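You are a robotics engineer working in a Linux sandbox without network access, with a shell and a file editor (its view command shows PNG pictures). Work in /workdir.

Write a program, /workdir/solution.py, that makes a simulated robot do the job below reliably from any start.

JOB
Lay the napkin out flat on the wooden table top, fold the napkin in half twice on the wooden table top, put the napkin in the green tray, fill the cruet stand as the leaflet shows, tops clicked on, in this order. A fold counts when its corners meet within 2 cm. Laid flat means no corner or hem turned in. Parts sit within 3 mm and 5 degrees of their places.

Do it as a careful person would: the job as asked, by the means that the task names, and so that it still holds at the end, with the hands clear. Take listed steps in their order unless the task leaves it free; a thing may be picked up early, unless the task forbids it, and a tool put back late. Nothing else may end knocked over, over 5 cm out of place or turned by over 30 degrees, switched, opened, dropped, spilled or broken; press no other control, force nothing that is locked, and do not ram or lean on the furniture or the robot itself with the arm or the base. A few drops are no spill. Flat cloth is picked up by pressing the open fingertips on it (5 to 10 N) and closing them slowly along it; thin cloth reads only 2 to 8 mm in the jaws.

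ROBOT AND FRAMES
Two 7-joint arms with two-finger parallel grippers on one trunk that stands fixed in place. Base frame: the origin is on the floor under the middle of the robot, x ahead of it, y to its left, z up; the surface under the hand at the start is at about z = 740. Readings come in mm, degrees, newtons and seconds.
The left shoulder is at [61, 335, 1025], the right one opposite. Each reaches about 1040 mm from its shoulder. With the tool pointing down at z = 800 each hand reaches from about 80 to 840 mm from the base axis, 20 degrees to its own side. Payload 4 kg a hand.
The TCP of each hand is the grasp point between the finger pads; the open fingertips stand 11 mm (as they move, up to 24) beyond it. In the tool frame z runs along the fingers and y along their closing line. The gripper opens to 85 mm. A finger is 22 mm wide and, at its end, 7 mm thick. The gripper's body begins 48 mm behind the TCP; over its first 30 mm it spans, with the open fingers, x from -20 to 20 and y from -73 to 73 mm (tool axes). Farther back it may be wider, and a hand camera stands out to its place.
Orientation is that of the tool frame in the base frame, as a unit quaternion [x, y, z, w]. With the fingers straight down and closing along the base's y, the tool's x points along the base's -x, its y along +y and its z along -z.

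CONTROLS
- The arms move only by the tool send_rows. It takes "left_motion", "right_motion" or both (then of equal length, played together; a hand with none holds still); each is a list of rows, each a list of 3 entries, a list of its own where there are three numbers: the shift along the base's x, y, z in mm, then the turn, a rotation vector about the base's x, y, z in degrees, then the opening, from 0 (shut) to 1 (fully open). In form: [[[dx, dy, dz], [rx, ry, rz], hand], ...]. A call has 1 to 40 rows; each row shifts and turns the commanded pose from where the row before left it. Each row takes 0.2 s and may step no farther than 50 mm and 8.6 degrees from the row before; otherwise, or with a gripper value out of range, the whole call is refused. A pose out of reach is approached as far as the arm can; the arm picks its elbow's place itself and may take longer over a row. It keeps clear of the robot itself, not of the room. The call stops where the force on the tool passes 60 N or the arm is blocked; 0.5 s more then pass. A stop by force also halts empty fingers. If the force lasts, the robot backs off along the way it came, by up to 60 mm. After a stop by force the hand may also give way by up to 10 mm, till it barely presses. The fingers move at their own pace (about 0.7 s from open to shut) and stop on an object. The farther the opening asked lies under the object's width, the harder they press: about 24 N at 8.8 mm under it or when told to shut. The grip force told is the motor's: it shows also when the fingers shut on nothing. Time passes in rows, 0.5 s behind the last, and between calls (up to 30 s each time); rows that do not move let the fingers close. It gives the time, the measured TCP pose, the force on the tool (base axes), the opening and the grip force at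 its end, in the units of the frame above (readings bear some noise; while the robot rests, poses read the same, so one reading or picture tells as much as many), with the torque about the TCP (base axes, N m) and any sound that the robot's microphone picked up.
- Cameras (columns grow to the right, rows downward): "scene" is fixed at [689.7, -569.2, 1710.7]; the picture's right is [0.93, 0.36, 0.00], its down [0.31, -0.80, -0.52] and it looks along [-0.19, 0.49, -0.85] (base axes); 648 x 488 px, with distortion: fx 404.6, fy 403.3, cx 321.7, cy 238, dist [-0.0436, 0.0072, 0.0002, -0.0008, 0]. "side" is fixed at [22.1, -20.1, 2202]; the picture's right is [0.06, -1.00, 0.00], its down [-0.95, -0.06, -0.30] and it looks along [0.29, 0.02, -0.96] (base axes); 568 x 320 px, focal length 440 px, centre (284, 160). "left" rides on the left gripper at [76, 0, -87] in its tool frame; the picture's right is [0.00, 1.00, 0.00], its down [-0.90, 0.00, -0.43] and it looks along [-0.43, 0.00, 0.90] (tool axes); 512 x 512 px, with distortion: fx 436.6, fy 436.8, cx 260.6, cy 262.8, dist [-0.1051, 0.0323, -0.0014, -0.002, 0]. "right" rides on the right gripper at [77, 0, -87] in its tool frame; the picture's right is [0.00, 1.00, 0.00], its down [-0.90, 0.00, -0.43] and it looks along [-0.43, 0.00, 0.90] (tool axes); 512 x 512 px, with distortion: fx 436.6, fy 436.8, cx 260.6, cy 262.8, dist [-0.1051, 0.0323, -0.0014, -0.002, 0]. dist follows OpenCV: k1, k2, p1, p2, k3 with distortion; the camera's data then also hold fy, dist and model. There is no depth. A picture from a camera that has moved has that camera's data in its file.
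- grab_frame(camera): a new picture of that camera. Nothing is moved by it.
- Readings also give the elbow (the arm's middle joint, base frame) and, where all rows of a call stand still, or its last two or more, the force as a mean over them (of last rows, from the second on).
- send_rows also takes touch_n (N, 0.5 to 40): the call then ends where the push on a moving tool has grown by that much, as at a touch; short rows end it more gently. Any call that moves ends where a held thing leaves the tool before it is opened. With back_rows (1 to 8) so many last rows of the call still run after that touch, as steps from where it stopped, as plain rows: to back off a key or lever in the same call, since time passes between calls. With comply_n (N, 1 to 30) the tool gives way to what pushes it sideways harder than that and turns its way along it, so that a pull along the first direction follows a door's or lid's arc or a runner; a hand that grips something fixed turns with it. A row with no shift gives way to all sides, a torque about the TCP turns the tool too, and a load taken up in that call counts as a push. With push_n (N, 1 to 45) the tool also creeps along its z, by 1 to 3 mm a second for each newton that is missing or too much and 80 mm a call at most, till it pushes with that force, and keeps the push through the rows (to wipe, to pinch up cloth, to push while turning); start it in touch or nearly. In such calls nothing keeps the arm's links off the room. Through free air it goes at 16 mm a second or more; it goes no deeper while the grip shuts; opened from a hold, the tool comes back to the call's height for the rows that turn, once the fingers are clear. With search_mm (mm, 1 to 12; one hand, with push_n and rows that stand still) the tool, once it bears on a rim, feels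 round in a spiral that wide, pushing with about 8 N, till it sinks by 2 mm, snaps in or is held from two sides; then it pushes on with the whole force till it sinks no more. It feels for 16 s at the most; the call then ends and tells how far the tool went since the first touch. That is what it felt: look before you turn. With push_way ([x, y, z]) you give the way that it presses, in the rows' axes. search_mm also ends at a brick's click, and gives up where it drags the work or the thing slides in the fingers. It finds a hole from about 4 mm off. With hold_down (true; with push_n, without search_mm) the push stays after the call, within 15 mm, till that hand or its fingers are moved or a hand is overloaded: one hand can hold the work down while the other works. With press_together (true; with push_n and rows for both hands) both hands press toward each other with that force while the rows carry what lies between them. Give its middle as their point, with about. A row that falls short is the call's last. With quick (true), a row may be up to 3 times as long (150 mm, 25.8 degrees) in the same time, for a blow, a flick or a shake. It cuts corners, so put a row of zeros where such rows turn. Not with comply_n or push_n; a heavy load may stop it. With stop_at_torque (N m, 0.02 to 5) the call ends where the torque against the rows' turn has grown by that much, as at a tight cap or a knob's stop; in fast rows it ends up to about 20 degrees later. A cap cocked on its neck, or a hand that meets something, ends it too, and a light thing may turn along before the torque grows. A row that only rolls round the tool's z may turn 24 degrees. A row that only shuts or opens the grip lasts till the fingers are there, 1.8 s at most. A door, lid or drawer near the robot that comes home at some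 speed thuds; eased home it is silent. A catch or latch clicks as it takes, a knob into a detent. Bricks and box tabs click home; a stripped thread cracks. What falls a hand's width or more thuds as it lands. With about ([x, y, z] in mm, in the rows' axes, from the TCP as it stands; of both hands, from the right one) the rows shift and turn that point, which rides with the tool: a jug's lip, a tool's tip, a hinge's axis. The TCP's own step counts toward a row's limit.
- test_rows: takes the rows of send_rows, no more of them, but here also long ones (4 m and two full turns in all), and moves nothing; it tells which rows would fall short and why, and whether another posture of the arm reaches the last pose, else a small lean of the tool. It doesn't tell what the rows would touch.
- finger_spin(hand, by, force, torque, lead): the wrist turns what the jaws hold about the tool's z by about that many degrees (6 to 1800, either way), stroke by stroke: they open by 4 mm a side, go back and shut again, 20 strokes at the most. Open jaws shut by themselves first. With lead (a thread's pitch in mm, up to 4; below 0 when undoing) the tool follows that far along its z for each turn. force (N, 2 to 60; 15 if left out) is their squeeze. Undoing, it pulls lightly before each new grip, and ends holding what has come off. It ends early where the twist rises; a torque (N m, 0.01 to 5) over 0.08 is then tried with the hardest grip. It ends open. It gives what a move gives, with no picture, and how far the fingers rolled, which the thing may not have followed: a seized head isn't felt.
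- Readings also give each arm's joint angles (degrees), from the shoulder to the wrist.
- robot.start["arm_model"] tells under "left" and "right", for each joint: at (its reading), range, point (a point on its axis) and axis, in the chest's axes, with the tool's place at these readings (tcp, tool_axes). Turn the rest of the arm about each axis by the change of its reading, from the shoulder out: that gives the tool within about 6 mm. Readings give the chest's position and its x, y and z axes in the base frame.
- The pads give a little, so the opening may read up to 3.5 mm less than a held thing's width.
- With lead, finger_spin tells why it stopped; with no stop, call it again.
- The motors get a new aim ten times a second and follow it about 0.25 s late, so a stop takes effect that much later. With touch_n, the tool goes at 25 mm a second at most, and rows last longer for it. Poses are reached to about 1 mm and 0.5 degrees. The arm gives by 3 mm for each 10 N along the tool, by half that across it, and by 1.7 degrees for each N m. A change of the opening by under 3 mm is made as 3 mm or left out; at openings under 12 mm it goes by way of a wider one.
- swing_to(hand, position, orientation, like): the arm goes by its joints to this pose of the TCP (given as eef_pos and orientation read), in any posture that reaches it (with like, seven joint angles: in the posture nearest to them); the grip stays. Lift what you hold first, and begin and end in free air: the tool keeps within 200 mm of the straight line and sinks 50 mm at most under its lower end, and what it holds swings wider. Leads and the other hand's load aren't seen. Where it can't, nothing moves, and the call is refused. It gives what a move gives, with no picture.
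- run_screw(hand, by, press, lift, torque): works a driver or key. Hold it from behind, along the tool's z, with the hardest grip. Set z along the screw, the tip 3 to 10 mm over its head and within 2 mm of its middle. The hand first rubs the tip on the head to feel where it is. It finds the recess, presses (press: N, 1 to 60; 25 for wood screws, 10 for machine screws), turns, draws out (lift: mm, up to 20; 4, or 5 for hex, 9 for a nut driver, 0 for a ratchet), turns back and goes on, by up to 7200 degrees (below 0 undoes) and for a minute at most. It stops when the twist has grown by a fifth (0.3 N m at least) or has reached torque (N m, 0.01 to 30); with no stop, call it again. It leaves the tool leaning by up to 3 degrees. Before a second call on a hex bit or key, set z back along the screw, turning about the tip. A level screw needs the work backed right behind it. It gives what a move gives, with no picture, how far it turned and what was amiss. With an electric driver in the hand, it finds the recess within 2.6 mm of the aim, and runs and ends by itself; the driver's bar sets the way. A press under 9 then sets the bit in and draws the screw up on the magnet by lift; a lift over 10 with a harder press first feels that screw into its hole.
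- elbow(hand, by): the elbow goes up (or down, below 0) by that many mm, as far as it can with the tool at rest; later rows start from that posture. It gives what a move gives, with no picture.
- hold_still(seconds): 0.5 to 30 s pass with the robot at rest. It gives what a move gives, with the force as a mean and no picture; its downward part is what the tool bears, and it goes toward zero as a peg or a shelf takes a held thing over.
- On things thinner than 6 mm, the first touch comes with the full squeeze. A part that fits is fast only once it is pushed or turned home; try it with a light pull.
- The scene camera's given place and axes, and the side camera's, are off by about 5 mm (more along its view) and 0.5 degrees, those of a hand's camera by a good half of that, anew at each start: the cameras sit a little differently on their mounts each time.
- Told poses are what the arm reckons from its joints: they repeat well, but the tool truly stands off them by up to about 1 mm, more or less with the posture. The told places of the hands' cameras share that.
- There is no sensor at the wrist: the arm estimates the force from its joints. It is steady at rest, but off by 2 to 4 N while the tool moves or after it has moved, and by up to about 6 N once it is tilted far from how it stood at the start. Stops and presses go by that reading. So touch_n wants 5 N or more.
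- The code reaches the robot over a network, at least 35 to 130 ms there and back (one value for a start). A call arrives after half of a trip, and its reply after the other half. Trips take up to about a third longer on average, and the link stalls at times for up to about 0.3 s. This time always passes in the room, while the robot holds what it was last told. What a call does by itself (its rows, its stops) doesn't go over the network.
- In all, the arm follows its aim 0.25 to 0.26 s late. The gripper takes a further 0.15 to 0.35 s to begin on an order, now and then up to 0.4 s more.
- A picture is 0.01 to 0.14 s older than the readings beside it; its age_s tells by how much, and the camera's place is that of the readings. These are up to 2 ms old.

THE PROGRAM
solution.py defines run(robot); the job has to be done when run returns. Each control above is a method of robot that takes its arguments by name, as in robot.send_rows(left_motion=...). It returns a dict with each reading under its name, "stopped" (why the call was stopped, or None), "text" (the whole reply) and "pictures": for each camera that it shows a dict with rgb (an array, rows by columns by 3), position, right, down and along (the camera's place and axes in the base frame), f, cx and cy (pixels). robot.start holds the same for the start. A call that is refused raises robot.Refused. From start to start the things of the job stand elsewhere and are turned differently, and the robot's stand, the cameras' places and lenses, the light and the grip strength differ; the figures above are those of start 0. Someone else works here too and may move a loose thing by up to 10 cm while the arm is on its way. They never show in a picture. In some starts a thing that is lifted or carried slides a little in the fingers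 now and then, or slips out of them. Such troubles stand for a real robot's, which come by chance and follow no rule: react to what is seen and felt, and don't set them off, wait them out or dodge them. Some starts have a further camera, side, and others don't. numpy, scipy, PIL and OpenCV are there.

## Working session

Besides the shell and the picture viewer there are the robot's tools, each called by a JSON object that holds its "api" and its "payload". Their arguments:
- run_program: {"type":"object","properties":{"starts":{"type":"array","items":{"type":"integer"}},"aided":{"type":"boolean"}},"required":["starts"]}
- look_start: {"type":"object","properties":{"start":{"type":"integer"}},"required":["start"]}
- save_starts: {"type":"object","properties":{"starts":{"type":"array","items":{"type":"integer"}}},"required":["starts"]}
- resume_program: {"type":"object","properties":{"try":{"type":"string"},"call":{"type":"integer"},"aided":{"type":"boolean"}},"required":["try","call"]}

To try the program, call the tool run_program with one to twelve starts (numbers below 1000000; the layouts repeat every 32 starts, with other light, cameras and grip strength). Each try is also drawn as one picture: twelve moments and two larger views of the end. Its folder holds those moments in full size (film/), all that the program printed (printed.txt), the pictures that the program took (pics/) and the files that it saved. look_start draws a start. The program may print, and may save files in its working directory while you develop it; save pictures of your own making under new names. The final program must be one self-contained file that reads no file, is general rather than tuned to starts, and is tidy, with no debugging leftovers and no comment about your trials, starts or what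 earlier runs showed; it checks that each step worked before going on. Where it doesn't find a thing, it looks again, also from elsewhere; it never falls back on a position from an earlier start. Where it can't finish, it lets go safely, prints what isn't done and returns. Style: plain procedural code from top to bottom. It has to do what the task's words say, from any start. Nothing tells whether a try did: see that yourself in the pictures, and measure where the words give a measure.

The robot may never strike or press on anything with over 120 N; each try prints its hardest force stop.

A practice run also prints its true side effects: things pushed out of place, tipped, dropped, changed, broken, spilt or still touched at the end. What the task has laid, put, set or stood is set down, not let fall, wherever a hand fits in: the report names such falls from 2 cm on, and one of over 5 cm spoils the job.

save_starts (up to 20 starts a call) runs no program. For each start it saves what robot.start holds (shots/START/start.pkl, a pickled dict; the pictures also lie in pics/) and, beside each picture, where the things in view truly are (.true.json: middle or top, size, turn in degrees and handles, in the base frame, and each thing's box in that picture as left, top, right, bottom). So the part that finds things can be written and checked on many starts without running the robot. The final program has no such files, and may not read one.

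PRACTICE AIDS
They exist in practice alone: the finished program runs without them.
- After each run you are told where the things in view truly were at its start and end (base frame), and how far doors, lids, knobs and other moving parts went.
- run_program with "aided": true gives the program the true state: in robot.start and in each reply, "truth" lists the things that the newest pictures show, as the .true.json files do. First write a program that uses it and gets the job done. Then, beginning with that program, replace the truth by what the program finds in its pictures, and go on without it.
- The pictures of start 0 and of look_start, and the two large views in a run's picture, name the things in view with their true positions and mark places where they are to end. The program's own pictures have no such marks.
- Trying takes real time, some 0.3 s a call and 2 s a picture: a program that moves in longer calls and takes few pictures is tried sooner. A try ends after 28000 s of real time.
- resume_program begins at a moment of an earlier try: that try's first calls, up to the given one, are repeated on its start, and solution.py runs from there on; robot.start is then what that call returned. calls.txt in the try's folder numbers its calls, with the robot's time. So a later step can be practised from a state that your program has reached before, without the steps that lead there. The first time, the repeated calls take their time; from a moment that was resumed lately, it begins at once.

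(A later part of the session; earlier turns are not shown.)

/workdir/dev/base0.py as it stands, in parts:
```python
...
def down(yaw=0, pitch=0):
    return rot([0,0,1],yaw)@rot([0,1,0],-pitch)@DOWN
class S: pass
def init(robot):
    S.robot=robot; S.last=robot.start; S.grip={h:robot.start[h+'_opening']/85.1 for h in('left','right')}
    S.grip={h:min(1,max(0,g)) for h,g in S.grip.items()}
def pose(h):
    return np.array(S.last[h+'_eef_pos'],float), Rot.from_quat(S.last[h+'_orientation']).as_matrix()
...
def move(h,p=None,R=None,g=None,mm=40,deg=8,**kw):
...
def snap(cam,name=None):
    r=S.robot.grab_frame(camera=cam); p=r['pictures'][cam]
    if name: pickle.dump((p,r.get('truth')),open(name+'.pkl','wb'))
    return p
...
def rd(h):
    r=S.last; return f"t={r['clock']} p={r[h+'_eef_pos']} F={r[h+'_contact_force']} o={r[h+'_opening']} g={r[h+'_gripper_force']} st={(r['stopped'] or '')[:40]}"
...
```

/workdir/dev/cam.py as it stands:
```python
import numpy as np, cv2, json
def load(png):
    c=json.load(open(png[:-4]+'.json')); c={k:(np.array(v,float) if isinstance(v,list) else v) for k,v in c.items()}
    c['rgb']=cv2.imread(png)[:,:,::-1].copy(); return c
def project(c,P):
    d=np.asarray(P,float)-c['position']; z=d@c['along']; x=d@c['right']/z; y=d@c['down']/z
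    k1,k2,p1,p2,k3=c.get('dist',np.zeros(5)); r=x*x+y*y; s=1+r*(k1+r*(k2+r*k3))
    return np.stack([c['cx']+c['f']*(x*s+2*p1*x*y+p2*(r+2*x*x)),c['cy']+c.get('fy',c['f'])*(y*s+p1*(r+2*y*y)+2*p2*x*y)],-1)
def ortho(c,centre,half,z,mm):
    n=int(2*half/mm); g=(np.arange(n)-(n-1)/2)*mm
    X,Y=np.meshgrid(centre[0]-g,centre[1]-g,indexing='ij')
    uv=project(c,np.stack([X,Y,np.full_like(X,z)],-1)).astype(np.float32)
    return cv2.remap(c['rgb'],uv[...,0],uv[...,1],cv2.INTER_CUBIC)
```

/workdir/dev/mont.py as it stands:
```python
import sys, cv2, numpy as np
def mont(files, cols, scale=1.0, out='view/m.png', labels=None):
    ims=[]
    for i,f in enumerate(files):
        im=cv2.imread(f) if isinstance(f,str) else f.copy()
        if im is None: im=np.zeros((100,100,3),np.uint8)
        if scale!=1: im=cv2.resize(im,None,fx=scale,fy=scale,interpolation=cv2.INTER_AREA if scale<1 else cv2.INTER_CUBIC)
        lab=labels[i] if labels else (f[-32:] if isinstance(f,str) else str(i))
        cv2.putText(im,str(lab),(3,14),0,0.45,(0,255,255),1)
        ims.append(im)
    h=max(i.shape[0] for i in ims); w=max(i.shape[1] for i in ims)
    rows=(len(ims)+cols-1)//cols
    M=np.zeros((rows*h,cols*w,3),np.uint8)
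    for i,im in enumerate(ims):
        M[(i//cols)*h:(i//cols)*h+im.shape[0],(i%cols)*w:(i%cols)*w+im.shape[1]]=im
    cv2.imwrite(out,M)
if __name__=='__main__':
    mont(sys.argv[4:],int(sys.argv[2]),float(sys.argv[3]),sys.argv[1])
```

View /workdir/view/a.png

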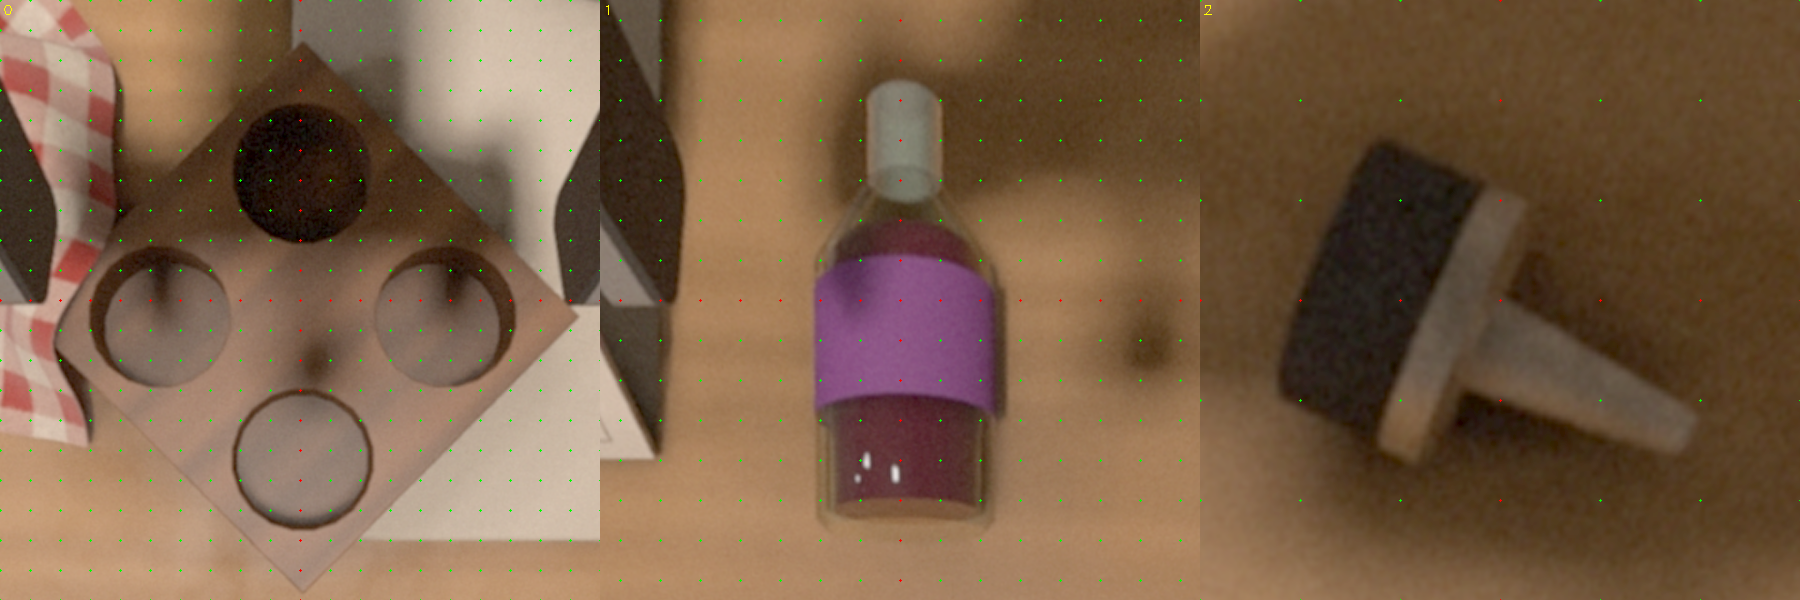

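```bash
cd /workdir
cat dev/base0.py > solution.py; cat >> solution.py <<'E'
def T(name):
    return [t for t in S.truth if t['name']==name]
def campose(c,yaw,lean=0):
    R=down(yaw,-25.4+lean); return np.array(c)-R@np.array([76.5,0,-87]),R
def run(robot):
    init(robot); t=time.time(); S.truth=robot.start['truth']
    for h in('left','right'):
        for yaw in (120,-120):
            r=robot.test_rows(**{h+'_motion':[[[0,0,0],[0,0,yaw],1]]}); print(h,yaw,r)
    p,R=pose('left'); move('left',[450,250,1150],down(90)); print(rd('left'),S.last['left_joint angles'])
    move('left',*campose([520,180,1400],179)); print(rd('left'),S.last['left_joint angles']); snap('left')
    move('right',[450,-450,1150],down(90)); print(rd('right'),S.last['right_joint angles'])
    move('right',*campose([520,-450,1400],179)); print(rd('right'),S.last['right_joint angles']); snap('right')
    st=T('cruet stand')[0]; c=np.array(st['centre']); b=np.array(T('white serving board')[0]['centre'])
    yaw=(st['yaw']+45-45)%90+45
    move('right',[c[0],c[1],950],down(yaw),1.0)
    move('right',[c[0],c[1],c[2]+14],mm=20); print(rd('right'))
    move('right',g=0.4); print(rd('right'))
    move('right',[c[0],c[1],c[2]+160],mm=20); print(rd('right')); snap('right')
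    move('right',[b[0]-50,b[1]-400,c[2]+160],down(45),mm=20); print(rd('right'))
    move('right',[b[0]-50,b[1]-400,c[2]+20],mm=20); print(rd('right'))
    move('right',[b[0]-50,b[1]-400,c[2]-10],mm=3,touch_n=6); print(rd('right'))
    move('right',g=1); move('right',[b[0]-50,b[1]-400,950]); snap('right')
    print(time.time()-t, t)
E
```

```text
(no output)
```

{"api": "run_program", "payload": {"starts": [1,6,13,4], "aided": true}}

```text
start 1: the program ran to its end; ended at 34 s after 21 calls; force stops 0; side effects: none; picture: runs/006_start1/film.png
truly, at the start (base frame, mm): napkin middle [406.0, -82.0, 756.0], its own corners [[376.0, -41.0, 740.0], [430.0, 13.0, 749.0], [500.0, -48.0, 758.0], [328.0, -193.0, 741.0]], 30% lying open; wooden table top top [585.0, -185.0, 740.0], turned -90.0 degrees; napkin tray top [325.0, 255.0, 745.0], turned -80.0 degrees; cruet stand middle [368.0, -278.0, 761.0], turned 176.0 degrees; oil cruet middle [488.0, -160.0, 794.0], turned 160.0 degrees; vinegar cruet middle [542.0, -353.0, 802.0], turned 6.0 degrees; cheese shaker middle [498.0, -258.0, 784.0], turned 101.0 degrees; chili shaker middle [477.0, -325.0, 784.0], turned -90.0 degrees; pourer middle [355.0, -493.0, 753.0], turned 142.0 degrees; pourer middle [343.0, -533.0, 753.0], turned 161.0 degrees; shaker top middle [447.0, -532.0, 748.0], turned 138.0 degrees; shaker top middle [612.0, -402.0, 752.0], turned 152.0 degrees; white serving board middle [425.0, -325.0, 744.0], turned -90.0 degrees; cruet leaflet middle [753.0, -129.0, 873.0], turned -83.0 degrees; green tray middle [325.0, 255.0, 751.0], turned -80.0 degrees
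truly, at the end (base frame, mm): napkin middle [406.0, -82.0, 756.0], its own corners [[376.0, -41.0, 740.0], [430.0, 13.0, 749.0], [500.0, -48.0, 758.0], [328.0, -193.0, 741.0]], 30% lying open; wooden table top top [585.0, -185.0, 740.0], turned -90.0 degrees; napkin tray top [325.0, 255.0, 745.0], turned -80.0 degrees; cruet stand middle [369.0, -278.0, 761.0], turned 175.0 degrees; oil cruet middle [488.0, -160.0, 794.0], turned 160.0 degrees; vinegar cruet middle [542.0, -353.0, 802.0], turned 6.0 degrees; cheese shaker middle [498.0, -258.0, 784.0], turned 101.0 degrees; chili shaker middle [477.0, -325.0, 784.0], turned -90.0 degrees; pourer middle [355.0, -493.0, 753.0], turned 142.0 degrees; pourer middle [343.0, -533.0, 753.0], turned 161.0 degrees; shaker top middle [447.0, -532.0, 748.0], turned 138.0 degrees; shaker top middle [612.0, -402.0, 752.0], turned 152.0 degrees
8.0, 784.0], 'size': [45.0, 45.0, 72.0], 'yaw': 101.0, 'tilt': 0, 'foot_top_z': [748.0, 820.0]}, {'name': 'chili shaker', 'centre': [477.0, -325.0, 784.0], 'size': [45.0, 45.0, 72.0], 'yaw': -90.0, 'tilt': 0, 'foot_top_z': [748.0, 820.0]}, {'name': 'pourer', 'centre': [355.0, -493.0, 753.0], 'size': [26.0, 26.0, 40.0], 'yaw': 142.0, 'tilt': 90, 'foot_top_z': [736.0, 770.0]}, {'name': 'pourer', 'centre': [343.0, -533.0, 753.0], 'size': [26.0, 26.0, 40.0], 'yaw': 161.0, 'tilt': 90, 'foot_top_z': [737.0, 768.0]}, {'name': 'shaker top', 'centre': [447.0, -532.0, 748.0], 'size': [45.0, 45.0, 16.0], 'yaw': 138.0, 'tilt': 0, 'foot_top_z': [740.0, 756.0]}, {'name': 'shaker top', 'centre': [612.0, -402.0, 752.0], 'size': [45.0, 45.0, 16.0], 'yaw': 152.0, 'tilt': 12, 'foot_top_z': [738.0, 767.0]}, {'name': 'white serving board', 'centre': [425.0, -325.0, 744.0], 'size': [230.0, 340.0, 8.0], 'yaw':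 -90.0, 'tilt': 0, 'foot_top_z': [740.0, 748.0]}, {'name': 'cruet leaflet', 'centre': [753.0, -129.0, 873.0], 'size': [420.0, 193.0, 265.0], 'yaw': -83.0, 'tilt': 0, 'foot_top_z': [740.0, 1005.0]}, {'name': 'green tray', 'centre': [325.0, 255.0, 751.0], 'size': [220.0, 220.0, 22.0], 'yaw': -80.0, 'tilt': 0, 'foot_top_z': [740.0, 762.0]}], 'pictures': {}}
t=3.4 p=[450.1, 249.5, 1149.7] F=[0.9, 0.1, -1.4] o=85.3 g=0.1 st= [5.5, 12.1, -7.9, 73.9, 1.7, 94.3, 76.8]
t=6.4 p=[488.9, 181.2, 1288.6] F=[1.5, 0.9, 0.2] o=85.3 g=0.0 st= [21.0, 6.0, -6.1, 60.5, 11.4, 90.5, -23.4]
t=9.5 p=[449.6, -449.9, 1149.6] F=[0.4, 1.6, 0.2] o=85.3 g=0.1 st= [15.1, 15.0, 45.2, 73.8, -10.5, 95.6, -61.9]
t=12.6 p=[487.4, -449.9, 1288.6] F=[2.0, 1.0, -0.9] o=85.3 g=0.1 st= [9.7, 3.4, 35.7, 64.0, -12.4, 89.7, 22.4]
t=17.7 p=[368.6, -278.9, 775.9] F=[0.3, 1.0, 1.7] o=85.3 g=0.0 st=
t=19.2 p=[368.6, -278.9, 776.4] F=[0.0, 1.0, 1.8] o=50.4 g=39.5 st=
stopped stopped in row 7 (right hand): the held thing left the tool; the commanded pose is now the measured one
t=21.1 p=[368.4, -277.9, 886.2] F=[0.7, 0.2, -1.2] o=33.8 g=0.0 st=stopped in row 7 (right hand): the held 
t=26.4 p=[375.1, -724.1, 920.0] F=[0.6, 1.1, 0.7] o=33.8 g=0.1 st=
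t=28.5 p=[374.9, -724.8, 781.6] F=[2.0, 1.1, 1.1] o=33.8 g=0.1 st=
stopped stopped in row 9 (right hand): the force on the tool changed by as much as was asked; the commanded pose now lies on the row's line, as far along as the tool got
t=31.0 p=[375.0, -724.5, 763.1] F=[0.5, 1.2, 1.2] o=33.5 g=0.0 st=stopped in row 9 (right hand): the force
57.67100954055786 1798289818.2126467

start 6: the program ran to its end; ended at 36 s after 21 calls; force stops 0; side effects: none; picture: runs/006_start6/film.png
truly, at the start (base frame, mm): napkin middle [417.0, -41.0, 755.0], its own corners [[385.0, -12.0, 741.0], [435.0, 42.0, 748.0], [576.0, -48.0, 741.0], [338.0, -134.0, 741.0]], 35% lying open; wooden table top top [635.0, -235.0, 740.0], turned -90.0 degrees; napkin tray top [388.0, 253.0, 745.0], turned -79.0 degrees; cruet stand middle [350.0, -249.0, 760.0], turned -54.0 degrees; oil cruet middle [610.0, -295.0, 802.0], turned -90.0 degrees; vinegar cruet middle [535.0, -549.0, 794.0], turned -174.0 degrees; cheese shaker middle [575.0, -204.0, 776.0], turned 119.0 degrees; chili shaker middle [653.0, -544.0, 776.0], turned -101.0 degrees; pourer middle [439.0, -419.0, 761.0], turned -66.0 degrees; pourer middle [368.0, -563.0, 753.0], turned 47.0 degrees; shaker top middle [495.0, -444.0, 756.0], turned 77.0 degrees; shaker top middle [606.0, -408.0, 756.0], turned 47.0 degrees; white serving board middle [475.0, -375.0, 744.0], turned -90.0 degrees; green tray middle [388.0, 253.0, 751.0], turned -79.0 degrees; cruet leaflet middle [806.0, -125.0, 873.0], turned -97.0 degrees
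truly, at the end (base frame, mm): napkin middle [417.0, -41.0, 755.0], its own corners [[385.0, -12.0, 741.0], [435.0, 42.0, 748.0], [576.0, -48.0, 741.0], [338.0, -134.0, 741.0]], 35% lying open; wooden table top top [635.0, -235.0, 740.0], turned -90.0 degrees; napkin tray top [388.0, 253.0, 745.0], turned -79.0 degrees; cruet stand middle [425.0, -776.0, 753.0], turned -90.0 degrees; oil cruet middle [610.0, -295.0, 802.0], turned -90.0 degrees; vinegar cruet middle [535.0, -549.0, 794.0], turned -174.0 degrees; cheese shaker middle [575.0, -204.0, 776.0], turned 119.0 degrees; chili shaker middle [653.0, -544.0, 776.0], turned -101.0 degrees; pourer middle [441.0, -418.0, 761.0], turned 23.0 degrees; pourer middle [368.0, -563.0, 753.0], turned 47.0 degrees; shaker top middle [495.0, -444.0, 756.0], turned 77.0 degrees; shaker top middle [606.0, -408.0, 756.0], turned 47.0 degrees
4.0], 'size': [45.0, 45.0, 108.0], 'yaw': -174.0, 'tilt': 0, 'foot_top_z': [740.0, 848.0]}, {'name': 'cheese shaker', 'centre': [575.0, -204.0, 776.0], 'size': [45.0, 45.0, 72.0], 'yaw': 119.0, 'tilt': 0, 'foot_top_z': [740.0, 812.0]}, {'name': 'chili shaker', 'centre': [653.0, -544.0, 776.0], 'size': [45.0, 45.0, 72.0], 'yaw': -101.0, 'tilt': 0, 'foot_top_z': [740.0, 812.0]}, {'name': 'pourer', 'centre': [439.0, -419.0, 761.0], 'size': [26.0, 26.0, 40.0], 'yaw': -66.0, 'tilt': 90, 'foot_top_z': [748.0, 774.0]}, {'name': 'pourer', 'centre': [368.0, -563.0, 753.0], 'size': [26.0, 26.0, 40.0], 'yaw': 47.0, 'tilt': 90, 'foot_top_z': [740.0, 766.0]}, {'name': 'shaker top', 'centre': [495.0, -444.0, 756.0], 'size': [45.0, 45.0, 16.0], 'yaw': 77.0, 'tilt': 0, 'foot_top_z': [748.0, 764.0]}, {'name': 'shaker top', 'centre': [606.0, -408.0, 756.0], 'size': [45.0, 45.0, 16.0], 'yaw': 47.0, 'tilt':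 0, 'foot_top_z': [748.0, 764.0]}, {'name': 'white serving board', 'centre': [475.0, -375.0, 744.0], 'size': [230.0, 340.0, 8.0], 'yaw': -90.0, 'tilt': 0, 'foot_top_z': [740.0, 748.0]}, {'name': 'green tray', 'centre': [388.0, 253.0, 751.0], 'size': [220.0, 220.0, 22.0], 'yaw': -79.0, 'tilt': 0, 'foot_top_z': [740.0, 762.0]}, {'name': 'cruet leaflet', 'centre': [806.0, -125.0, 873.0], 'size': [420.0, 193.0, 265.0], 'yaw': -97.0, 'tilt': 0, 'foot_top_z': [740.0, 1005.0]}], 'pictures': {}}
t=3.6 p=[449.7, 250.2, 1151.2] F=[0.8, -0.6, 0.9] o=85.2 g=0.1 st= [0.4, 12.1, -14.6, 73.9, 3.0, 94.1, 75.6]
t=6.6 p=[488.6, 180.4, 1286.8] F=[0.6, 1.2, 0.8] o=85.2 g=0.1 st= [16.2, 6.0, -12.1, 61.1, 12.5, 90.0, -24.4]
t=9.8 p=[449.7, -450.0, 1149.5] F=[0.0, -0.1, 0.1] o=85.2 g=0.0 st= [8.8, 13.9, 36.0, 73.7, -8.2, 95.0, -64.1]
t=12.8 p=[487.7, -449.9, 1288.9] F=[0.2, -1.7, -0.8] o=85.2 g=0.1 st= [3.2, 3.4, 28.1, 63.8, -11.4, 89.5, 20.9]
t=19.0 p=[350.3, -249.1, 773.5] F=[-0.2, -1.3, 2.2] o=85.2 g=0.2 st=
t=20.6 p=[350.3, -249.2, 774.2] F=[0.2, -0.9, 2.3] o=50.4 g=27.5 st=
t=22.9 p=[350.6, -249.3, 920.3] F=[-0.7, -0.4, -2.3] o=50.4 g=27.5 st=
t=29.0 p=[426.1, -776.0, 918.5] F=[0.2, -0.6, -2.4] o=50.4 g=27.8 st=
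t=31.1 p=[424.2, -775.2, 780.8] F=[-0.5, -1.1, -1.7] o=50.4 g=27.7 st=
stopped stopped in row 8 (right hand): the force on the tool changed by as much as was asked; the commanded pose now lies on the row's line, as far along as the tool got
t=33.2 p=[425.1, -775.0, 766.6] F=[0.5, -1.8, -1.3] o=50.4 g=27.8 st=stopped in row 8 (right hand): the force
64.9092230796814 1798289814.915416

start 13: the program ran to its end; ended at 29 s after 23 calls; force stops 0; side effects: none; picture: runs/006_start13/film.png
truly, at the start (base frame, mm): napkin middle [419.0, -21.0, 755.0], its own corners [[403.0, 23.0, 741.0], [462.0, 61.0, 741.0], [514.0, -36.0, 741.0], [321.0, -90.0, 741.0]], 34% lying open; wooden table top top [585.0, -185.0, 740.0], turned -90.0 degrees; napkin tray top [312.0, 302.0, 745.0], turned -90.0 degrees; cruet stand middle [304.0, -203.0, 760.0], turned -154.0 degrees; oil cruet middle [564.0, -126.0, 794.0], turned 116.0 degrees; vinegar cruet middle [527.0, -484.0, 794.0], turned 85.0 degrees; cheese shaker middle [479.0, -154.0, 776.0], turned 123.0 degrees; chili shaker middle [691.0, -442.0, 776.0], turned -131.0 degrees; pourer middle [286.0, -336.0, 761.0], turned -58.0 degrees; pourer middle [269.0, -458.0, 753.0], turned -135.0 degrees; shaker top middle [449.0, -503.0, 748.0], turned 22.0 degrees; shaker top middle [658.0, -345.0, 748.0], turned -154.0 degrees; cruet leaflet middle [736.0, -88.0, 873.0], turned -89.0 degrees; white serving board middle [425.0, -325.0, 744.0], turned -90.0 degrees; green tray middle [312.0, 302.0, 751.0], turned -90.0 degrees
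truly, at the end (base frame, mm): napkin middle [419.0, -21.0, 755.0], its own corners [[403.0, 23.0, 741.0], [462.0, 61.0, 741.0], [514.0, -36.0, 741.0], [321.0, -90.0, 741.0]], 34% lying open; wooden table top top [585.0, -185.0, 740.0], turned -90.0 degrees; napkin tray top [312.0, 302.0, 745.0], turned -90.0 degrees; cruet stand middle [314.0, -510.0, 768.0], turned -148.0 degrees; oil cruet middle [564.0, -126.0, 794.0], turned 116.0 degrees; vinegar cruet middle [527.0, -484.0, 794.0], turned 85.0 degrees; cheese shaker middle [479.0, -154.0, 776.0], turned 123.0 degrees; chili shaker middle [691.0, -442.0, 776.0], turned -131.0 degrees; pourer middle [288.0, -335.0, 761.0], turned 29.0 degrees; pourer middle [248.0, -480.0, 753.0], turned 51.0 degrees; shaker top middle [449.0, -503.0, 748.0], turned 22.0 degrees; shaker top middle [658.0, -345.0, 748.0], turned -154.0 degrees; white serving board middle [425.0, -325.0, 744.0], turned -90.0 degrees
.0, 781.0]}, {'name': 'oil cruet', 'centre': [564.0, -126.0, 794.0], 'size': [45.0, 45.0, 108.0], 'yaw': 116.0, 'tilt': 0, 'foot_top_z': [740.0, 848.0]}, {'name': 'vinegar cruet', 'centre': [527.0, -484.0, 794.0], 'size': [45.0, 45.0, 108.0], 'yaw': 85.0, 'tilt': 0, 'foot_top_z': [740.0, 848.0]}, {'name': 'cheese shaker', 'centre': [479.0, -154.0, 776.0], 'size': [45.0, 45.0, 72.0], 'yaw': 123.0, 'tilt': 0, 'foot_top_z': [740.0, 812.0]}, {'name': 'chili shaker', 'centre': [691.0, -442.0, 776.0], 'size': [45.0, 45.0, 72.0], 'yaw': -131.0, 'tilt': 0, 'foot_top_z': [740.0, 812.0]}, {'name': 'pourer', 'centre': [286.0, -336.0, 761.0], 'size': [26.0, 26.0, 40.0], 'yaw': -58.0, 'tilt': 90, 'foot_top_z': [748.0, 774.0]}, {'name': 'pourer', 'centre': [269.0, -458.0, 753.0], 'size': [26.0, 26.0, 40.0], 'yaw': -135.0, 'tilt': 90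, 'foot_top_z': [737.0, 768.0]}, {'name': 'shaker top', 'centre': [449.0, -503.0, 748.0], 'size': [45.0, 45.0, 16.0], 'yaw': 22.0, 'tilt': 0, 'foot_top_z': [740.0, 756.0]}, {'name': 'shaker top', 'centre': [658.0, -345.0, 748.0], 'size': [45.0, 45.0, 16.0], 'yaw': -154.0, 'tilt': 0, 'foot_top_z': [740.0, 756.0]}, {'name': 'cruet leaflet', 'centre': [736.0, -88.0, 873.0], 'size': [420.0, 193.0, 265.0], 'yaw': -89.0, 'tilt': 0, 'foot_top_z': [740.0, 1005.0]}, {'name': 'white serving board', 'centre': [425.0, -325.0, 744.0], 'size': [230.0, 340.0, 8.0], 'yaw': -90.0, 'tilt': 0, 'foot_top_z': [740.0, 748.0]}, {'name': 'green tray', 'centre': [312.0, 302.0, 751.0], 'size': [220.0, 220.0, 22.0], 'yaw': -90.0, 'tilt': 0, 'foot_top_z': [740.0, 762.0]}], 'pictures': {}}
t=3.5 p=[449.2, 250.2, 1150.1] F=[0.8, 0.6, -0.6] o=85.2 g=0.1 st= [4.6, 11.7, -8.9, 74.3, 1.7, 93.9, 76.7]
t=6.5 p=[489.2, 179.9, 1288.1] F=[0.1, 3.2, 0.6] o=85.2 g=0.1 st= [20.3, 5.9, -7.0, 60.9, 11.4, 90.0, -23.8]
t=8.7 p=[448.7, -376.7, 1122.2] F=[-0.1, 0.5, 0.7] o=85.2 g=0.0 st= [-48.6, 53.3, -117.0, 79.6, 53.9, 117.3, 175.6]
t=9.5 p=[448.3, -375.3, 1122.1] F=[0.4, 0.2, 0.0] o=85.2 g=0.1 st= [-48.5, 53.0, -116.8, 80.0, 54.0, 117.1, 175.3]
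t=14.4 p=[303.9, -202.5, 774.5] F=[0.5, 0.0, 0.5] o=85.2 g=0.1 st=
t=16.4 p=[303.8, -203.1, 775.2] F=[1.2, -0.8, 2.2] o=50.4 g=38.8 st=
t=18.6 p=[303.9, -203.0, 919.4] F=[0.7, -0.8, -4.1] o=50.4 g=38.6 st=
t=22.3 p=[340.6, -473.2, 918.8] F=[0.8, 0.5, -3.0] o=50.4 g=39.0 st=
t=23.1 p=[340.5, -473.9, 918.0] F=[0.8, 0.7, -2.6] o=50.4 g=38.9 st=
t=26.2 p=[339.7, -477.6, 911.5] F=[0.4, 0.6, -0.9] o=50.4 g=39.2 st=
55.91950798034668 1798289815.9960275

start 4: the program ran to its end; ended at 26 s after 22 calls; force stops 0; side effects: none; picture: runs/006_start4/film.png
truly, at the start (base frame, mm): napkin middle [461.0, 6.0, 759.0], its own corners [[442.0, 42.0, 741.0], [492.0, 87.0, 749.0], [534.0, 57.0, 752.0], [380.0, -91.0, 741.0]], 28% lying open; wooden table top top [585.0, -135.0, 740.0], turned -90.0 degrees; napkin tray top [374.0, 308.0, 745.0], turned -91.0 degrees; cruet stand middle [350.0, -235.0, 761.0], turned -90.0 degrees; oil cruet middle [543.0, -231.0, 802.0], turned -113.0 degrees; vinegar cruet middle [464.0, -435.0, 794.0], turned -96.0 degrees; cheese shaker middle [564.0, -88.0, 763.0], turned -172.0 degrees; chili shaker middle [588.0, -306.0, 784.0], turned -71.0 degrees; pourer middle [407.0, -402.0, 753.0], turned 77.0 degrees; pourer middle [324.0, -417.0, 753.0], turned 16.0 degrees; shaker top middle [460.0, -357.0, 756.0], turned -90.0 degrees; shaker top middle [534.0, -418.0, 748.0], turned -119.0 degrees; white serving board middle [425.0, -275.0, 744.0], turned -90.0 degrees; green tray middle [374.0, 308.0, 751.0], turned -91.0 degrees; cruet leaflet middle [756.0, -91.0, 873.0], turned -89.0 degrees
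truly, at the end (base frame, mm): napkin middle [461.0, 6.0, 759.0], its own corners [[442.0, 42.0, 741.0], [492.0, 87.0, 749.0], [534.0, 57.0, 752.0], [380.0, -91.0, 741.0]], 28% lying open; wooden table top top [585.0, -135.0, 740.0], turned -90.0 degrees; napkin tray top [374.0, 308.0, 745.0], turned -91.0 degrees; cruet stand middle [350.0, -234.0, 761.0], turned -91.0 degrees; oil cruet middle [543.0, -231.0, 802.0], turned -113.0 degrees; vinegar cruet middle [464.0, -435.0, 794.0], turned -96.0 degrees; cheese shaker middle [564.0, -88.0, 763.0], turned -172.0 degrees; chili shaker middle [588.0, -306.0, 784.0], turned -71.0 degrees; pourer middle [407.0, -402.0, 753.0], turned 77.0 degrees; pourer middle [324.0, -417.0, 753.0], turned 16.0 degrees; shaker top middle [460.0, -357.0, 756.0], turned -90.0 degrees; shaker top middle [534.0, -418.0, 748.0], turned -119.0 degrees; white serving board middle [425.0, -275.0, 744.0], turned -90.0 degrees
 {'name': 'vinegar cruet', 'centre': [464.0, -435.0, 794.0], 'size': [45.0, 45.0, 108.0], 'yaw': -96.0, 'tilt': 0, 'foot_top_z': [740.0, 848.0]}, {'name': 'cheese shaker', 'centre': [564.0, -88.0, 763.0], 'size': [45.0, 45.0, 72.0], 'yaw': -172.0, 'tilt': 90, 'foot_top_z': [735.0, 790.0]}, {'name': 'chili shaker', 'centre': [588.0, -306.0, 784.0], 'size': [45.0, 45.0, 72.0], 'yaw': -71.0, 'tilt': 0, 'foot_top_z': [748.0, 820.0]}, {'name': 'pourer', 'centre': [407.0, -402.0, 753.0], 'size': [26.0, 26.0, 40.0], 'yaw': 77.0, 'tilt': 90, 'foot_top_z': [740.0, 766.0]}, {'name': 'pourer', 'centre': [324.0, -417.0, 753.0], 'size': [26.0, 26.0, 40.0], 'yaw': 16.0, 'tilt': 90, 'foot_top_z': [740.0, 766.0]}, {'name': 'shaker top', 'centre': [460.0, -357.0, 756.0], 'size': [45.0, 45.0, 16.0], 'yaw': -90.0, 'tilt': 0, 'foot_top_z':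 [748.0, 764.0]}, {'name': 'shaker top', 'centre': [534.0, -418.0, 748.0], 'size': [45.0, 45.0, 16.0], 'yaw': -119.0, 'tilt': 0, 'foot_top_z': [740.0, 756.0]}, {'name': 'white serving board', 'centre': [425.0, -275.0, 744.0], 'size': [230.0, 340.0, 8.0], 'yaw': -90.0, 'tilt': 0, 'foot_top_z': [740.0, 748.0]}, {'name': 'green tray', 'centre': [374.0, 308.0, 751.0], 'size': [220.0, 220.0, 22.0], 'yaw': -91.0, 'tilt': 0, 'foot_top_z': [740.0, 762.0]}, {'name': 'cruet leaflet', 'centre': [756.0, -91.0, 873.0], 'size': [420.0, 193.0, 265.0], 'yaw': -89.0, 'tilt': 0, 'foot_top_z': [740.0, 1005.0]}], 'pictures': {}}
t=3.4 p=[448.8, 250.0, 1150.4] F=[-0.2, 0.8, -0.2] o=85.3 g=0.1 st= [-4.5, 12.6, -21.4, 74.0, 4.7, 94.1, 73.9]
t=6.4 p=[488.8, 179.6, 1288.2] F=[1.3, -0.3, 0.6] o=85.3 g=0.0 st= [12.0, 6.4, -17.7, 60.7, 13.9, 90.3, -25.4]
t=8.5 p=[486.9, -396.0, 1081.6] F=[0.1, 0.3, -0.1] o=85.3 g=0.1 st= [-46.2, 59.8, -115.5, 79.1, 61.7, 117.2, 175.2]
t=9.2 p=[486.8, -395.9, 1082.8] F=[0.7, -0.4, -0.1] o=85.3 g=0.0 st= [-46.2, 59.7, -115.5, 79.0, 61.7, 117.4, 175.7]
t=13.8 p=[349.8, -234.6, 775.8] F=[1.5, 0.8, 1.1] o=85.3 g=0.1 st=
t=15.4 p=[349.9, -234.8, 776.2] F=[1.7, 0.2, 1.0] o=50.5 g=38.7 st=
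stopped stopped in row 5 (right hand): the held thing left the tool; the commanded pose is now the measured one
t=16.8 p=[349.5, -234.3, 858.6] F=[0.6, 0.2, -0.4] o=34.0 g=0.1 st=stopped in row 5 (right hand): the held 
t=20.6 p=[365.3, -518.9, 898.4] F=[0.1, 0.7, -1.3] o=34.0 g=0.1 st=
t=21.4 p=[365.4, -520.4, 896.3] F=[1.0, 0.4, -1.7] o=34.0 g=0.0 st=
t=23.7 p=[364.7, -524.9, 887.9] F=[0.1, 0.2, -0.4] o=34.0 g=0.1 st=
46.503631830215454 1798289818.3167627
```

```bash
cd /workdir
grep -o "^[a-z]* -\?120 {'stopped.\{0,420\}" runs/006_start1/printed.txt | cut -c1-500; grep -o "'text': \"[^\"]*\"" runs/006_start1/printed.txt | head -3 | cut -c1-600; ls runs/006_start1/film runs/006_start1/pics | tr '\n' ' '; python3 dev/mont.py view/a.png 4 0.9 $(ls runs/006_start1/pics/*_left.png | sed -n 2p) $(ls runs/006_start1/pics/*_right.png | sed -n 2,3p)  $(ls runs/006_start6/pics/*_right.png | sed -n 3p)
```

```text
left 120 {'stopped': None, 'text': 'every row is in reach', 'every row is in reach': '', 'truth': [{'name': 'napkin', 'centre': [406.0, -82.0, 756.0], 'corners': [[328.0, -193.0, 741.0], [417.0, -211.0, 754.0], [510.0, -55.0, 741.0], [370.0, 19.0, 741.0]], 'top_z': 797.0, 'own_corners': [[376.0, -41.0, 740.0], [430.0, 13.0, 749.0], [500.0, -48.0, 758.0], [328.0, -193.0, 741.0]], 'lies_open': 0.3}, {'name': 'wooden table top', 'top': [
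left -120 {'stopped': None, 'text': 'left hand would fall short: row 1 (row 1: joint 6, 7 at its end (1 is at the shoulder); short by 1.0 mm and 42.0 degrees; another posture of the arm reaches the last pose)', 'left hand would fall short': 'row 1 (row 1: joint 6, 7 at its end (1 is at the shoulder); short by 1.0 mm and 42.0 degrees; another posture of the arm reaches the last pose)', 'truth': [{'name': 'napkin', 'centre': [406.0, -82.
right 120 {'stopped': None, 'text': 'every row is in reach', 'every row is in reach': '', 'truth': [{'name': 'napkin', 'centre': [406.0, -82.0, 756.0], 'corners': [[328.0, -193.0, 741.0], [417.0, -211.0, 754.0], [510.0, -55.0, 741.0], [370.0, 19.0, 741.0]], 'top_z': 797.0, 'own_corners': [[376.0, -41.0, 740.0], [430.0, 13.0, 749.0], [500.0, -48.0, 758.0], [328.0, -193.0, 741.0]], 'lies_open': 0.3}, {'name': 'wooden table top', 'top': [
right -120 {'stopped': None, 'text': 'right hand would fall short: row 1 (row 1: joint 6, 7 at its end (1 is at the shoulder); short by 2.0 mm and 62.0 degrees; another posture of the arm reaches the last pose)', 'right hand would fall short': 'row 1 (row 1: joint 6, 7 at its end (1 is at the shoulder); short by 2.0 mm and 62.0 degrees; another posture of the arm reaches the last pose)', 'truth': [{'name': 'napkin', 'centre': [406.0, -8
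runs/006_start1/film: 00_0s.png 01_6s.png 02_6s.png 03_13s.png 04_13s.png 05_18s.png 06_18s.png 07_26s.png 08_26s.png 09_33s.png 10_33s.png 11_34s.png  runs/006_start1/pics: 000_left.json 000_left.png 000_right.json 000_right.png 000_scene.json 000_scene.png 000_side.json 000_side.png 008_left.json 008_left.png 012_right.json 012_right.png 018_right.json 018_right.png 026_right.json 026_right.png 
```

View /workdir/view/a.png

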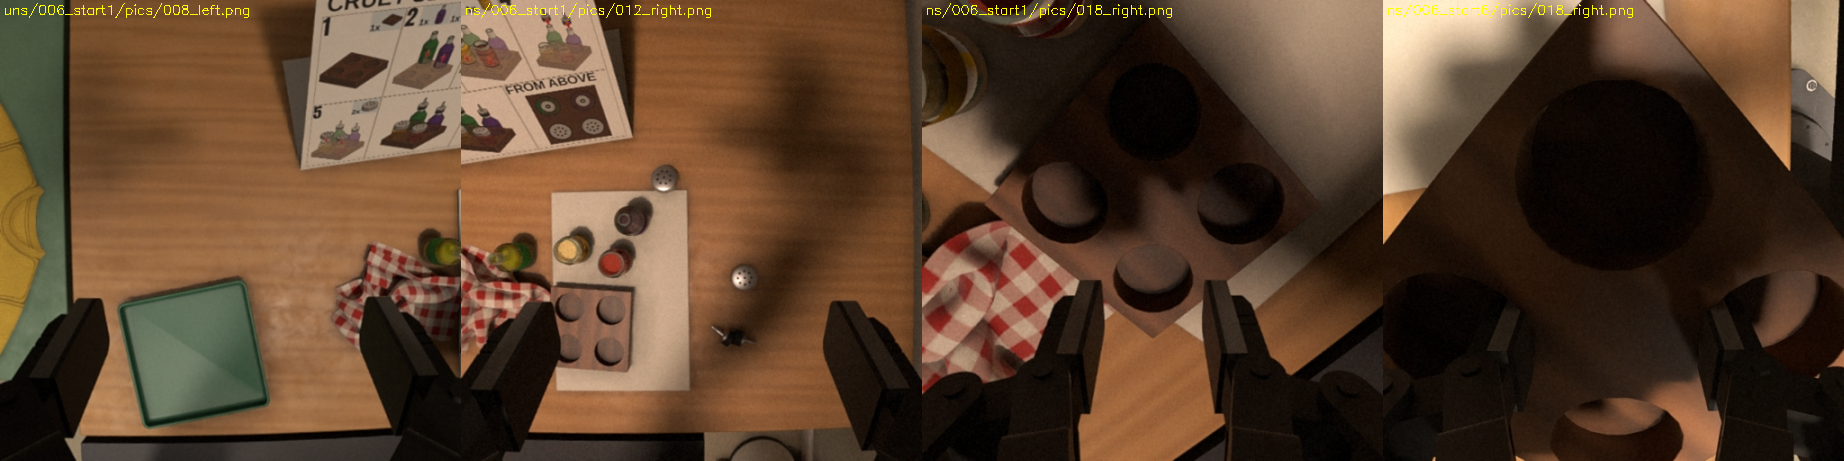

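```bash
cd /workdir
cat > dev/p0_core.py <<'E'
import cv2
import numpy as np
from scipy import ndimage, optimize
from scipy.spatial.transform import Rotation

# All lengths are in mm and all angles in degrees, in the base frame.
HANDS = ("left", "right")
SHOULDER = {"left": np.array([61.0, 335.0, 1025.0]), "right": np.array([61.0, -335.0, 1025.0])}
UP = np.array([0.0, 0.0, 1.0])
FULL_OPENING = 85.0
CAMERA_IN_TOOL = np.array([76.5, 0.0, -87.0])
CAMERA_PITCH = 25.4
TOOL_LENGTH = 310.0
ARM_REACH = 715.0

# What the program knows: the robot, its last reply, the grips asked for and all that was seen.
state = {}


class Unfinished(Exception):
    """A step of the job could not be done."""


# ---------------------------------------------------------------- geometry

def unit(vector):
    vector = np.asarray(vector, float)
    return vector / max(np.linalg.norm(vector), 1e-9)


def heading(vector):
    return np.degrees(np.arctan2(vector[1], vector[0]))


def direction(angle):
    return np.array([np.cos(np.radians(angle)), np.sin(np.radians(angle))])


def wrap(angle, period=360.0):
    return (angle + period / 2) % period - period / 2


def at_height(xy, z):
    return np.array([xy[0], xy[1], z], float)


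def distance(a, b):
    return float(np.linalg.norm(np.asarray(a)[:2] - np.asarray(b)[:2]))


def turn(rotation_vector):
    return Rotation.from_rotvec(rotation_vector, degrees=True).as_matrix()


def turn_between(first, second):
    return Rotation.from_matrix(second @ first.T).as_rotvec(degrees=True)


def tool_axes(yaw, lean=(0.0, 0.0)):
    """Fingers down with the camera on the side `yaw`, then tipped so that they point along `lean`."""
    return turn([lean[1], -lean[0], 0.0]) @ turn([0.0, 0.0, yaw]) @ np.diag([1.0, -1.0, -1.0])


def yaw_and_lean(axes):
    lean = unit(axes[:2, 2]) * np.degrees(np.arccos(np.clip(-axes[2, 2], -1, 1)))
    return heading(turn([-lean[1], lean[0], 0.0]) @ axes[:, 0]), lean


def bearing(hand, point):
    """The yaw at which the wrist is in the middle of its range."""
    return heading(np.asarray(point)[:2] - SHOULDER[hand][:2])


def lean_to_reach(hand, point):
    """The least outward lean of the fingers that brings a point into reach."""
    outward = direction(bearing(hand, point))
    for angle in range(0, 60, 2):
        wrist = point - TOOL_LENGTH * tool_axes(0.0, outward * angle)[:, 2]
        if np.linalg.norm(wrist - SHOULDER[hand]) < ARM_REACH:
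            break
    return outward * angle


# ---------------------------------------------------------------- motion

def reading(hand, name):
    return np.array(state["reply"][f"{hand}_{name}"], float)


def position(hand):
    return reading(hand, "eef_pos")


def orientation(hand):
    return Rotation.from_quat(reading(hand, "orientation")).as_matrix()


def opening(hand):
    return float(reading(hand, "opening"))


def wound_yaw(hand):
    """The hand's yaw, with the full turn that its last joint stands in."""
    model = state["robot"].start["arm_model"][hand]
    sense = -np.sign(np.dot(model["axis"][6], model["tool_axes"][2]))
    rough = sense * reading(hand, "joint angles")[6] + bearing(hand, position(hand))
    return rough + wrap(yaw_and_lean(orientation(hand))[0] - rough)


def path_to(goals, speed=45.0):
    """Poses along straight lines to goals {hand: (point, axes)}, never through the wrist's stop."""
    ends = {}
    for hand, (point, axes) in goals.items():
        yaw, lean = yaw_and_lean(axes)
        yaw = bearing(hand, point) + wrap(yaw - bearing(hand, point))
        ends[hand] = (np.r_[position(hand), wound_yaw(hand), yaw_and_lean(orientation(hand))[1]],
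                      np.r_[point, yaw, lean])
    turn_rate = min(8.0, speed / 3 + 1)
    count = max(max(np.linalg.norm((b - a)[:3]) / speed, np.linalg.norm((b - a)[3:]) / turn_rate)
                for a, b in ends.values())
    shares = np.linspace(0, 1, int(count) + 2)[1:]
    return {hand: [(v[:3], tool_axes(v[3], v[4:])) for v in a + np.outer(shares, b - a)]
            for hand, (a, b) in ends.items()}


def rows_along(paths):
    motions = {}
    for hand, path in paths.items():
        poses = [(position(hand), orientation(hand))] + list(path)
        motions[f"{hand}_motion"] = [
            [(b[0] - a[0]).tolist(), turn_between(a[1], b[1]).tolist(), state["grip"][hand] / FULL_OPENING]
            for a, b in zip(poses, poses[1:])]
    return motions


def send(motions, **options):
    """Plays rows of any number; returns why they were stopped, or None."""
    for first in range(0, len(next(iter(motions.values()))), 40):
        part = {name: rows[first:first + 40] for name, rows in motions.items()}
        state["reply"] = state["robot"].send_rows(**part, **options)
        if state["reply"]["stopped"]:
            break
    return state["reply"]["stopped"]


def follow(paths, **options):
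    return send(rows_along(paths), **options)


def move(hand, point, axes=None, speed=45.0, **options):
    axes = orientation(hand) if axes is None else axes
    return follow(path_to({hand: (np.asarray(point, float), axes)}, speed), **options)


def shift(hands, step, speed=45.0, **options):
    return follow(path_to({hand: (position(hand) + step, orientation(hand)) for hand in hands}, speed), **options)


def in_reach(paths):
    motions = {name: rows[:40] for name, rows in rows_along(paths).items()}
    return "fall short" not in state["robot"].test_rows(**motions)["text"]


def set_grip(hands, widths, **options):
    """Takes the fingers through the given openings while the hands stand still."""
    still = [0.0, 0.0, 0.0]
    rows = [[still, still, float(width) / FULL_OPENING] for width in widths]
    state["grip"].update({hand: float(widths[-1]) for hand in hands})
    return send({f"{hand}_motion": rows for hand in hands}, **options)


def fingertip_reach(width):
    """How far the fingertips stand beyond the TCP at an opening."""
    return float(np.interp(width, [0, 20, 35, 50, 65, 75, 85], [24.4, 24.2, 23.3, 21.5, 18.5, 15.4, 11.0]))


# ---------------------------------------------------------------- cameras

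def project(picture, points):
    """Pixel places of points."""
    offset = np.asarray(points, float) - picture["position"]
    depth = np.maximum(offset @ picture["along"], 1.0)
    x = np.clip(offset @ picture["right"] / depth, -1.2, 1.2)
    y = np.clip(offset @ picture["down"] / depth, -1.2, 1.2)
    k1, k2, p1, p2, k3 = picture.get("dist", np.zeros(5))
    r = x * x + y * y
    scale = 1 + r * (k1 + r * (k2 + r * k3))
    return np.stack([picture["cx"] + picture["f"] * (x * scale + 2 * p1 * x * y + p2 * (r + 2 * x * x)),
                     picture["cy"] + picture.get("fy", picture["f"]) * (y * scale + p1 * (r + 2 * y * y) + 2 * p2 * x * y)], -1)


def sight_lines(picture, pixels):
    """Unit vectors from the camera through pixels."""
    matrix = np.array([[picture["f"], 0, picture["cx"]], [0, picture.get("fy", picture["f"]), picture["cy"]], [0, 0, 1]])
    flat = cv2.undistortPoints(np.asarray(pixels, float).reshape(-1, 1, 2), matrix,
                               np.asarray(picture.get("dist", np.zeros(5)), float)).reshape(-1, 2)
    lines = np.outer(flat[:, 0], picture["right"]) + np.outer(flat[:, 1], picture["down"]) + picture["along"]
    return lines / np.linalg.norm(lines, axis=1, keepdims=True)


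def on_level(picture, pixels, z):
    """Where the sight lines through pixels meet the level z."""
    lines = sight_lines(picture, pixels)
    return picture["position"] + lines * ((z - picture["position"][2]) / lines[:, 2:])


def looking_down(camera_point, yaw=0.0, lean=(0.0, 0.0)):
    """The hand's pose that puts its camera at a point, looking down but for `lean`."""
    axes = turn([lean[1], -lean[0], 0.0]) @ tool_axes(yaw, direction(yaw) * CAMERA_PITCH)
    return camera_point - axes @ CAMERA_IN_TOOL, axes
E
cat > dev/xlib.py <<'E'


import time, json, pickle
LOG=open('log.txt','w')
def log(*a):
    print(*a,file=LOG,flush=True)
def rd(*hs):
    r=state['reply']
    for h in hs: log(f"  {h[0]} t={r['clock']} p={r[h+'_eef_pos']} F={r[h+'_contact_force']} o={r[h+'_opening']} g={r[h+'_gripper_force']} st={(r['stopped'] or '')[:60]}")
def things(name,r=None):
    return [t for t in (r or state['reply']).get('truth') or [] if t['name']==name]
def xlook(cam,tag=''):
    r=state['robot'].grab_frame(camera=cam); n=things('napkin',r)
    state['n']=state.get('n',0)+1
    p=r['pictures'][cam]; name=f"x{state['n']:02d}_{cam}"
    cv2.imwrite(name+'.png',p['rgb'][:,:,::-1]); json.dump({k:(v.tolist() if hasattr(v,'tolist') else v) for k,v in p.items() if k!='rgb'}|{'truth':r.get('truth')},open(name+'.json','w'))
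    log(name,tag,{k:n[0][k] for k in('own_corners','lies_open','top_z')} if n else None)
    return np.array(n[0]['own_corners']) if n else None
def xinit(robot):
    state.update(robot=robot,reply=robot.start,grip={h:(85.0 if robot.start[h+'_opening']>80 else 0.0 if robot.start[h+'_opening']<9 else robot.start[h+'_opening']) for h in HANDS})
E
sed -i "s/c={k:(np.array(v,float) if isinstance(v,list) else v) for k,v in c.items()}/c={k:(np.array(v,float) if isinstance(v,list) and k!='truth' else v) for k,v in c.items()}/" dev/cam.py
cat > dev/x1.py <<'E'
def pinch2(pts,width=38):
    hs=list(pts)
    for h in hs: state['grip'][h]=width
    follow(path_to({h:(at_height(p[0],860),p[1]) for h,p in pts.items()})); rd(*hs)
    follow(path_to({h:(at_height(p[0],772),p[1]) for h,p in pts.items()},25)); rd(*hs)
    set_grip(hs,[width]*5,push_n=7); rd(*hs)
    set_grip(hs,list(np.linspace(width,0,5))+[0],push_n=7); rd(*hs)
def run(robot):
    xinit(robot)
    follow(path_to({'left':looking_down(np.array([420,-60,1300.])),'right':(np.array([450,-450,1050.]),tool_axes(0))})); rd(*HANDS)
    C=xlook('left')
    c=np.array(things('napkin',robot.start)[0]['centre'])
    P={h:C[i][:2]+unit(c[:2]-C[i][:2])*38 for h,i in(('left',2),('right',3))}
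    log(P)
    move('left',[450,100,1000],tool_axes(0))
    pinch2({h:(P[h],tool_axes(bearing(h,P[h])+wrap(heading(P[h]-c[:2])-bearing(h,P[h]),180))) for h in HANDS})
    shift(HANDS,UP*100,25); rd(*HANDS)
    follow(path_to({'left':(np.array([420,40,1120.]),tool_axes(0)),'right':(np.array([420,-160,1120.]),tool_axes(0))},30)); rd(*HANDS)
    xlook('scene')
    for k in range(8):
        follow(path_to({h:(position(h)+[0,s*6,0],orientation(h)) for h,s in(('left',1),('right',-1))},6)); rd(*HANDS)
        if k in(3,5,7): xlook('scene')
E
cat > dev/build.sh <<'E'
#!/bin/bash
# build.sh [experiment]: assembles solution.py
cd /workdir
if [ -n "$1" ]; then cat dev/p[0-8]*.py dev/xlib.py dev/$1.py > solution.py; else cat dev/p[0-9]*.py > solution.py; fi
python3 -m py_compile solution.py && wc -l solution.py
E
chmod +x dev/build.sh; dev/build.sh x1
```

```text
252 solution.py
```

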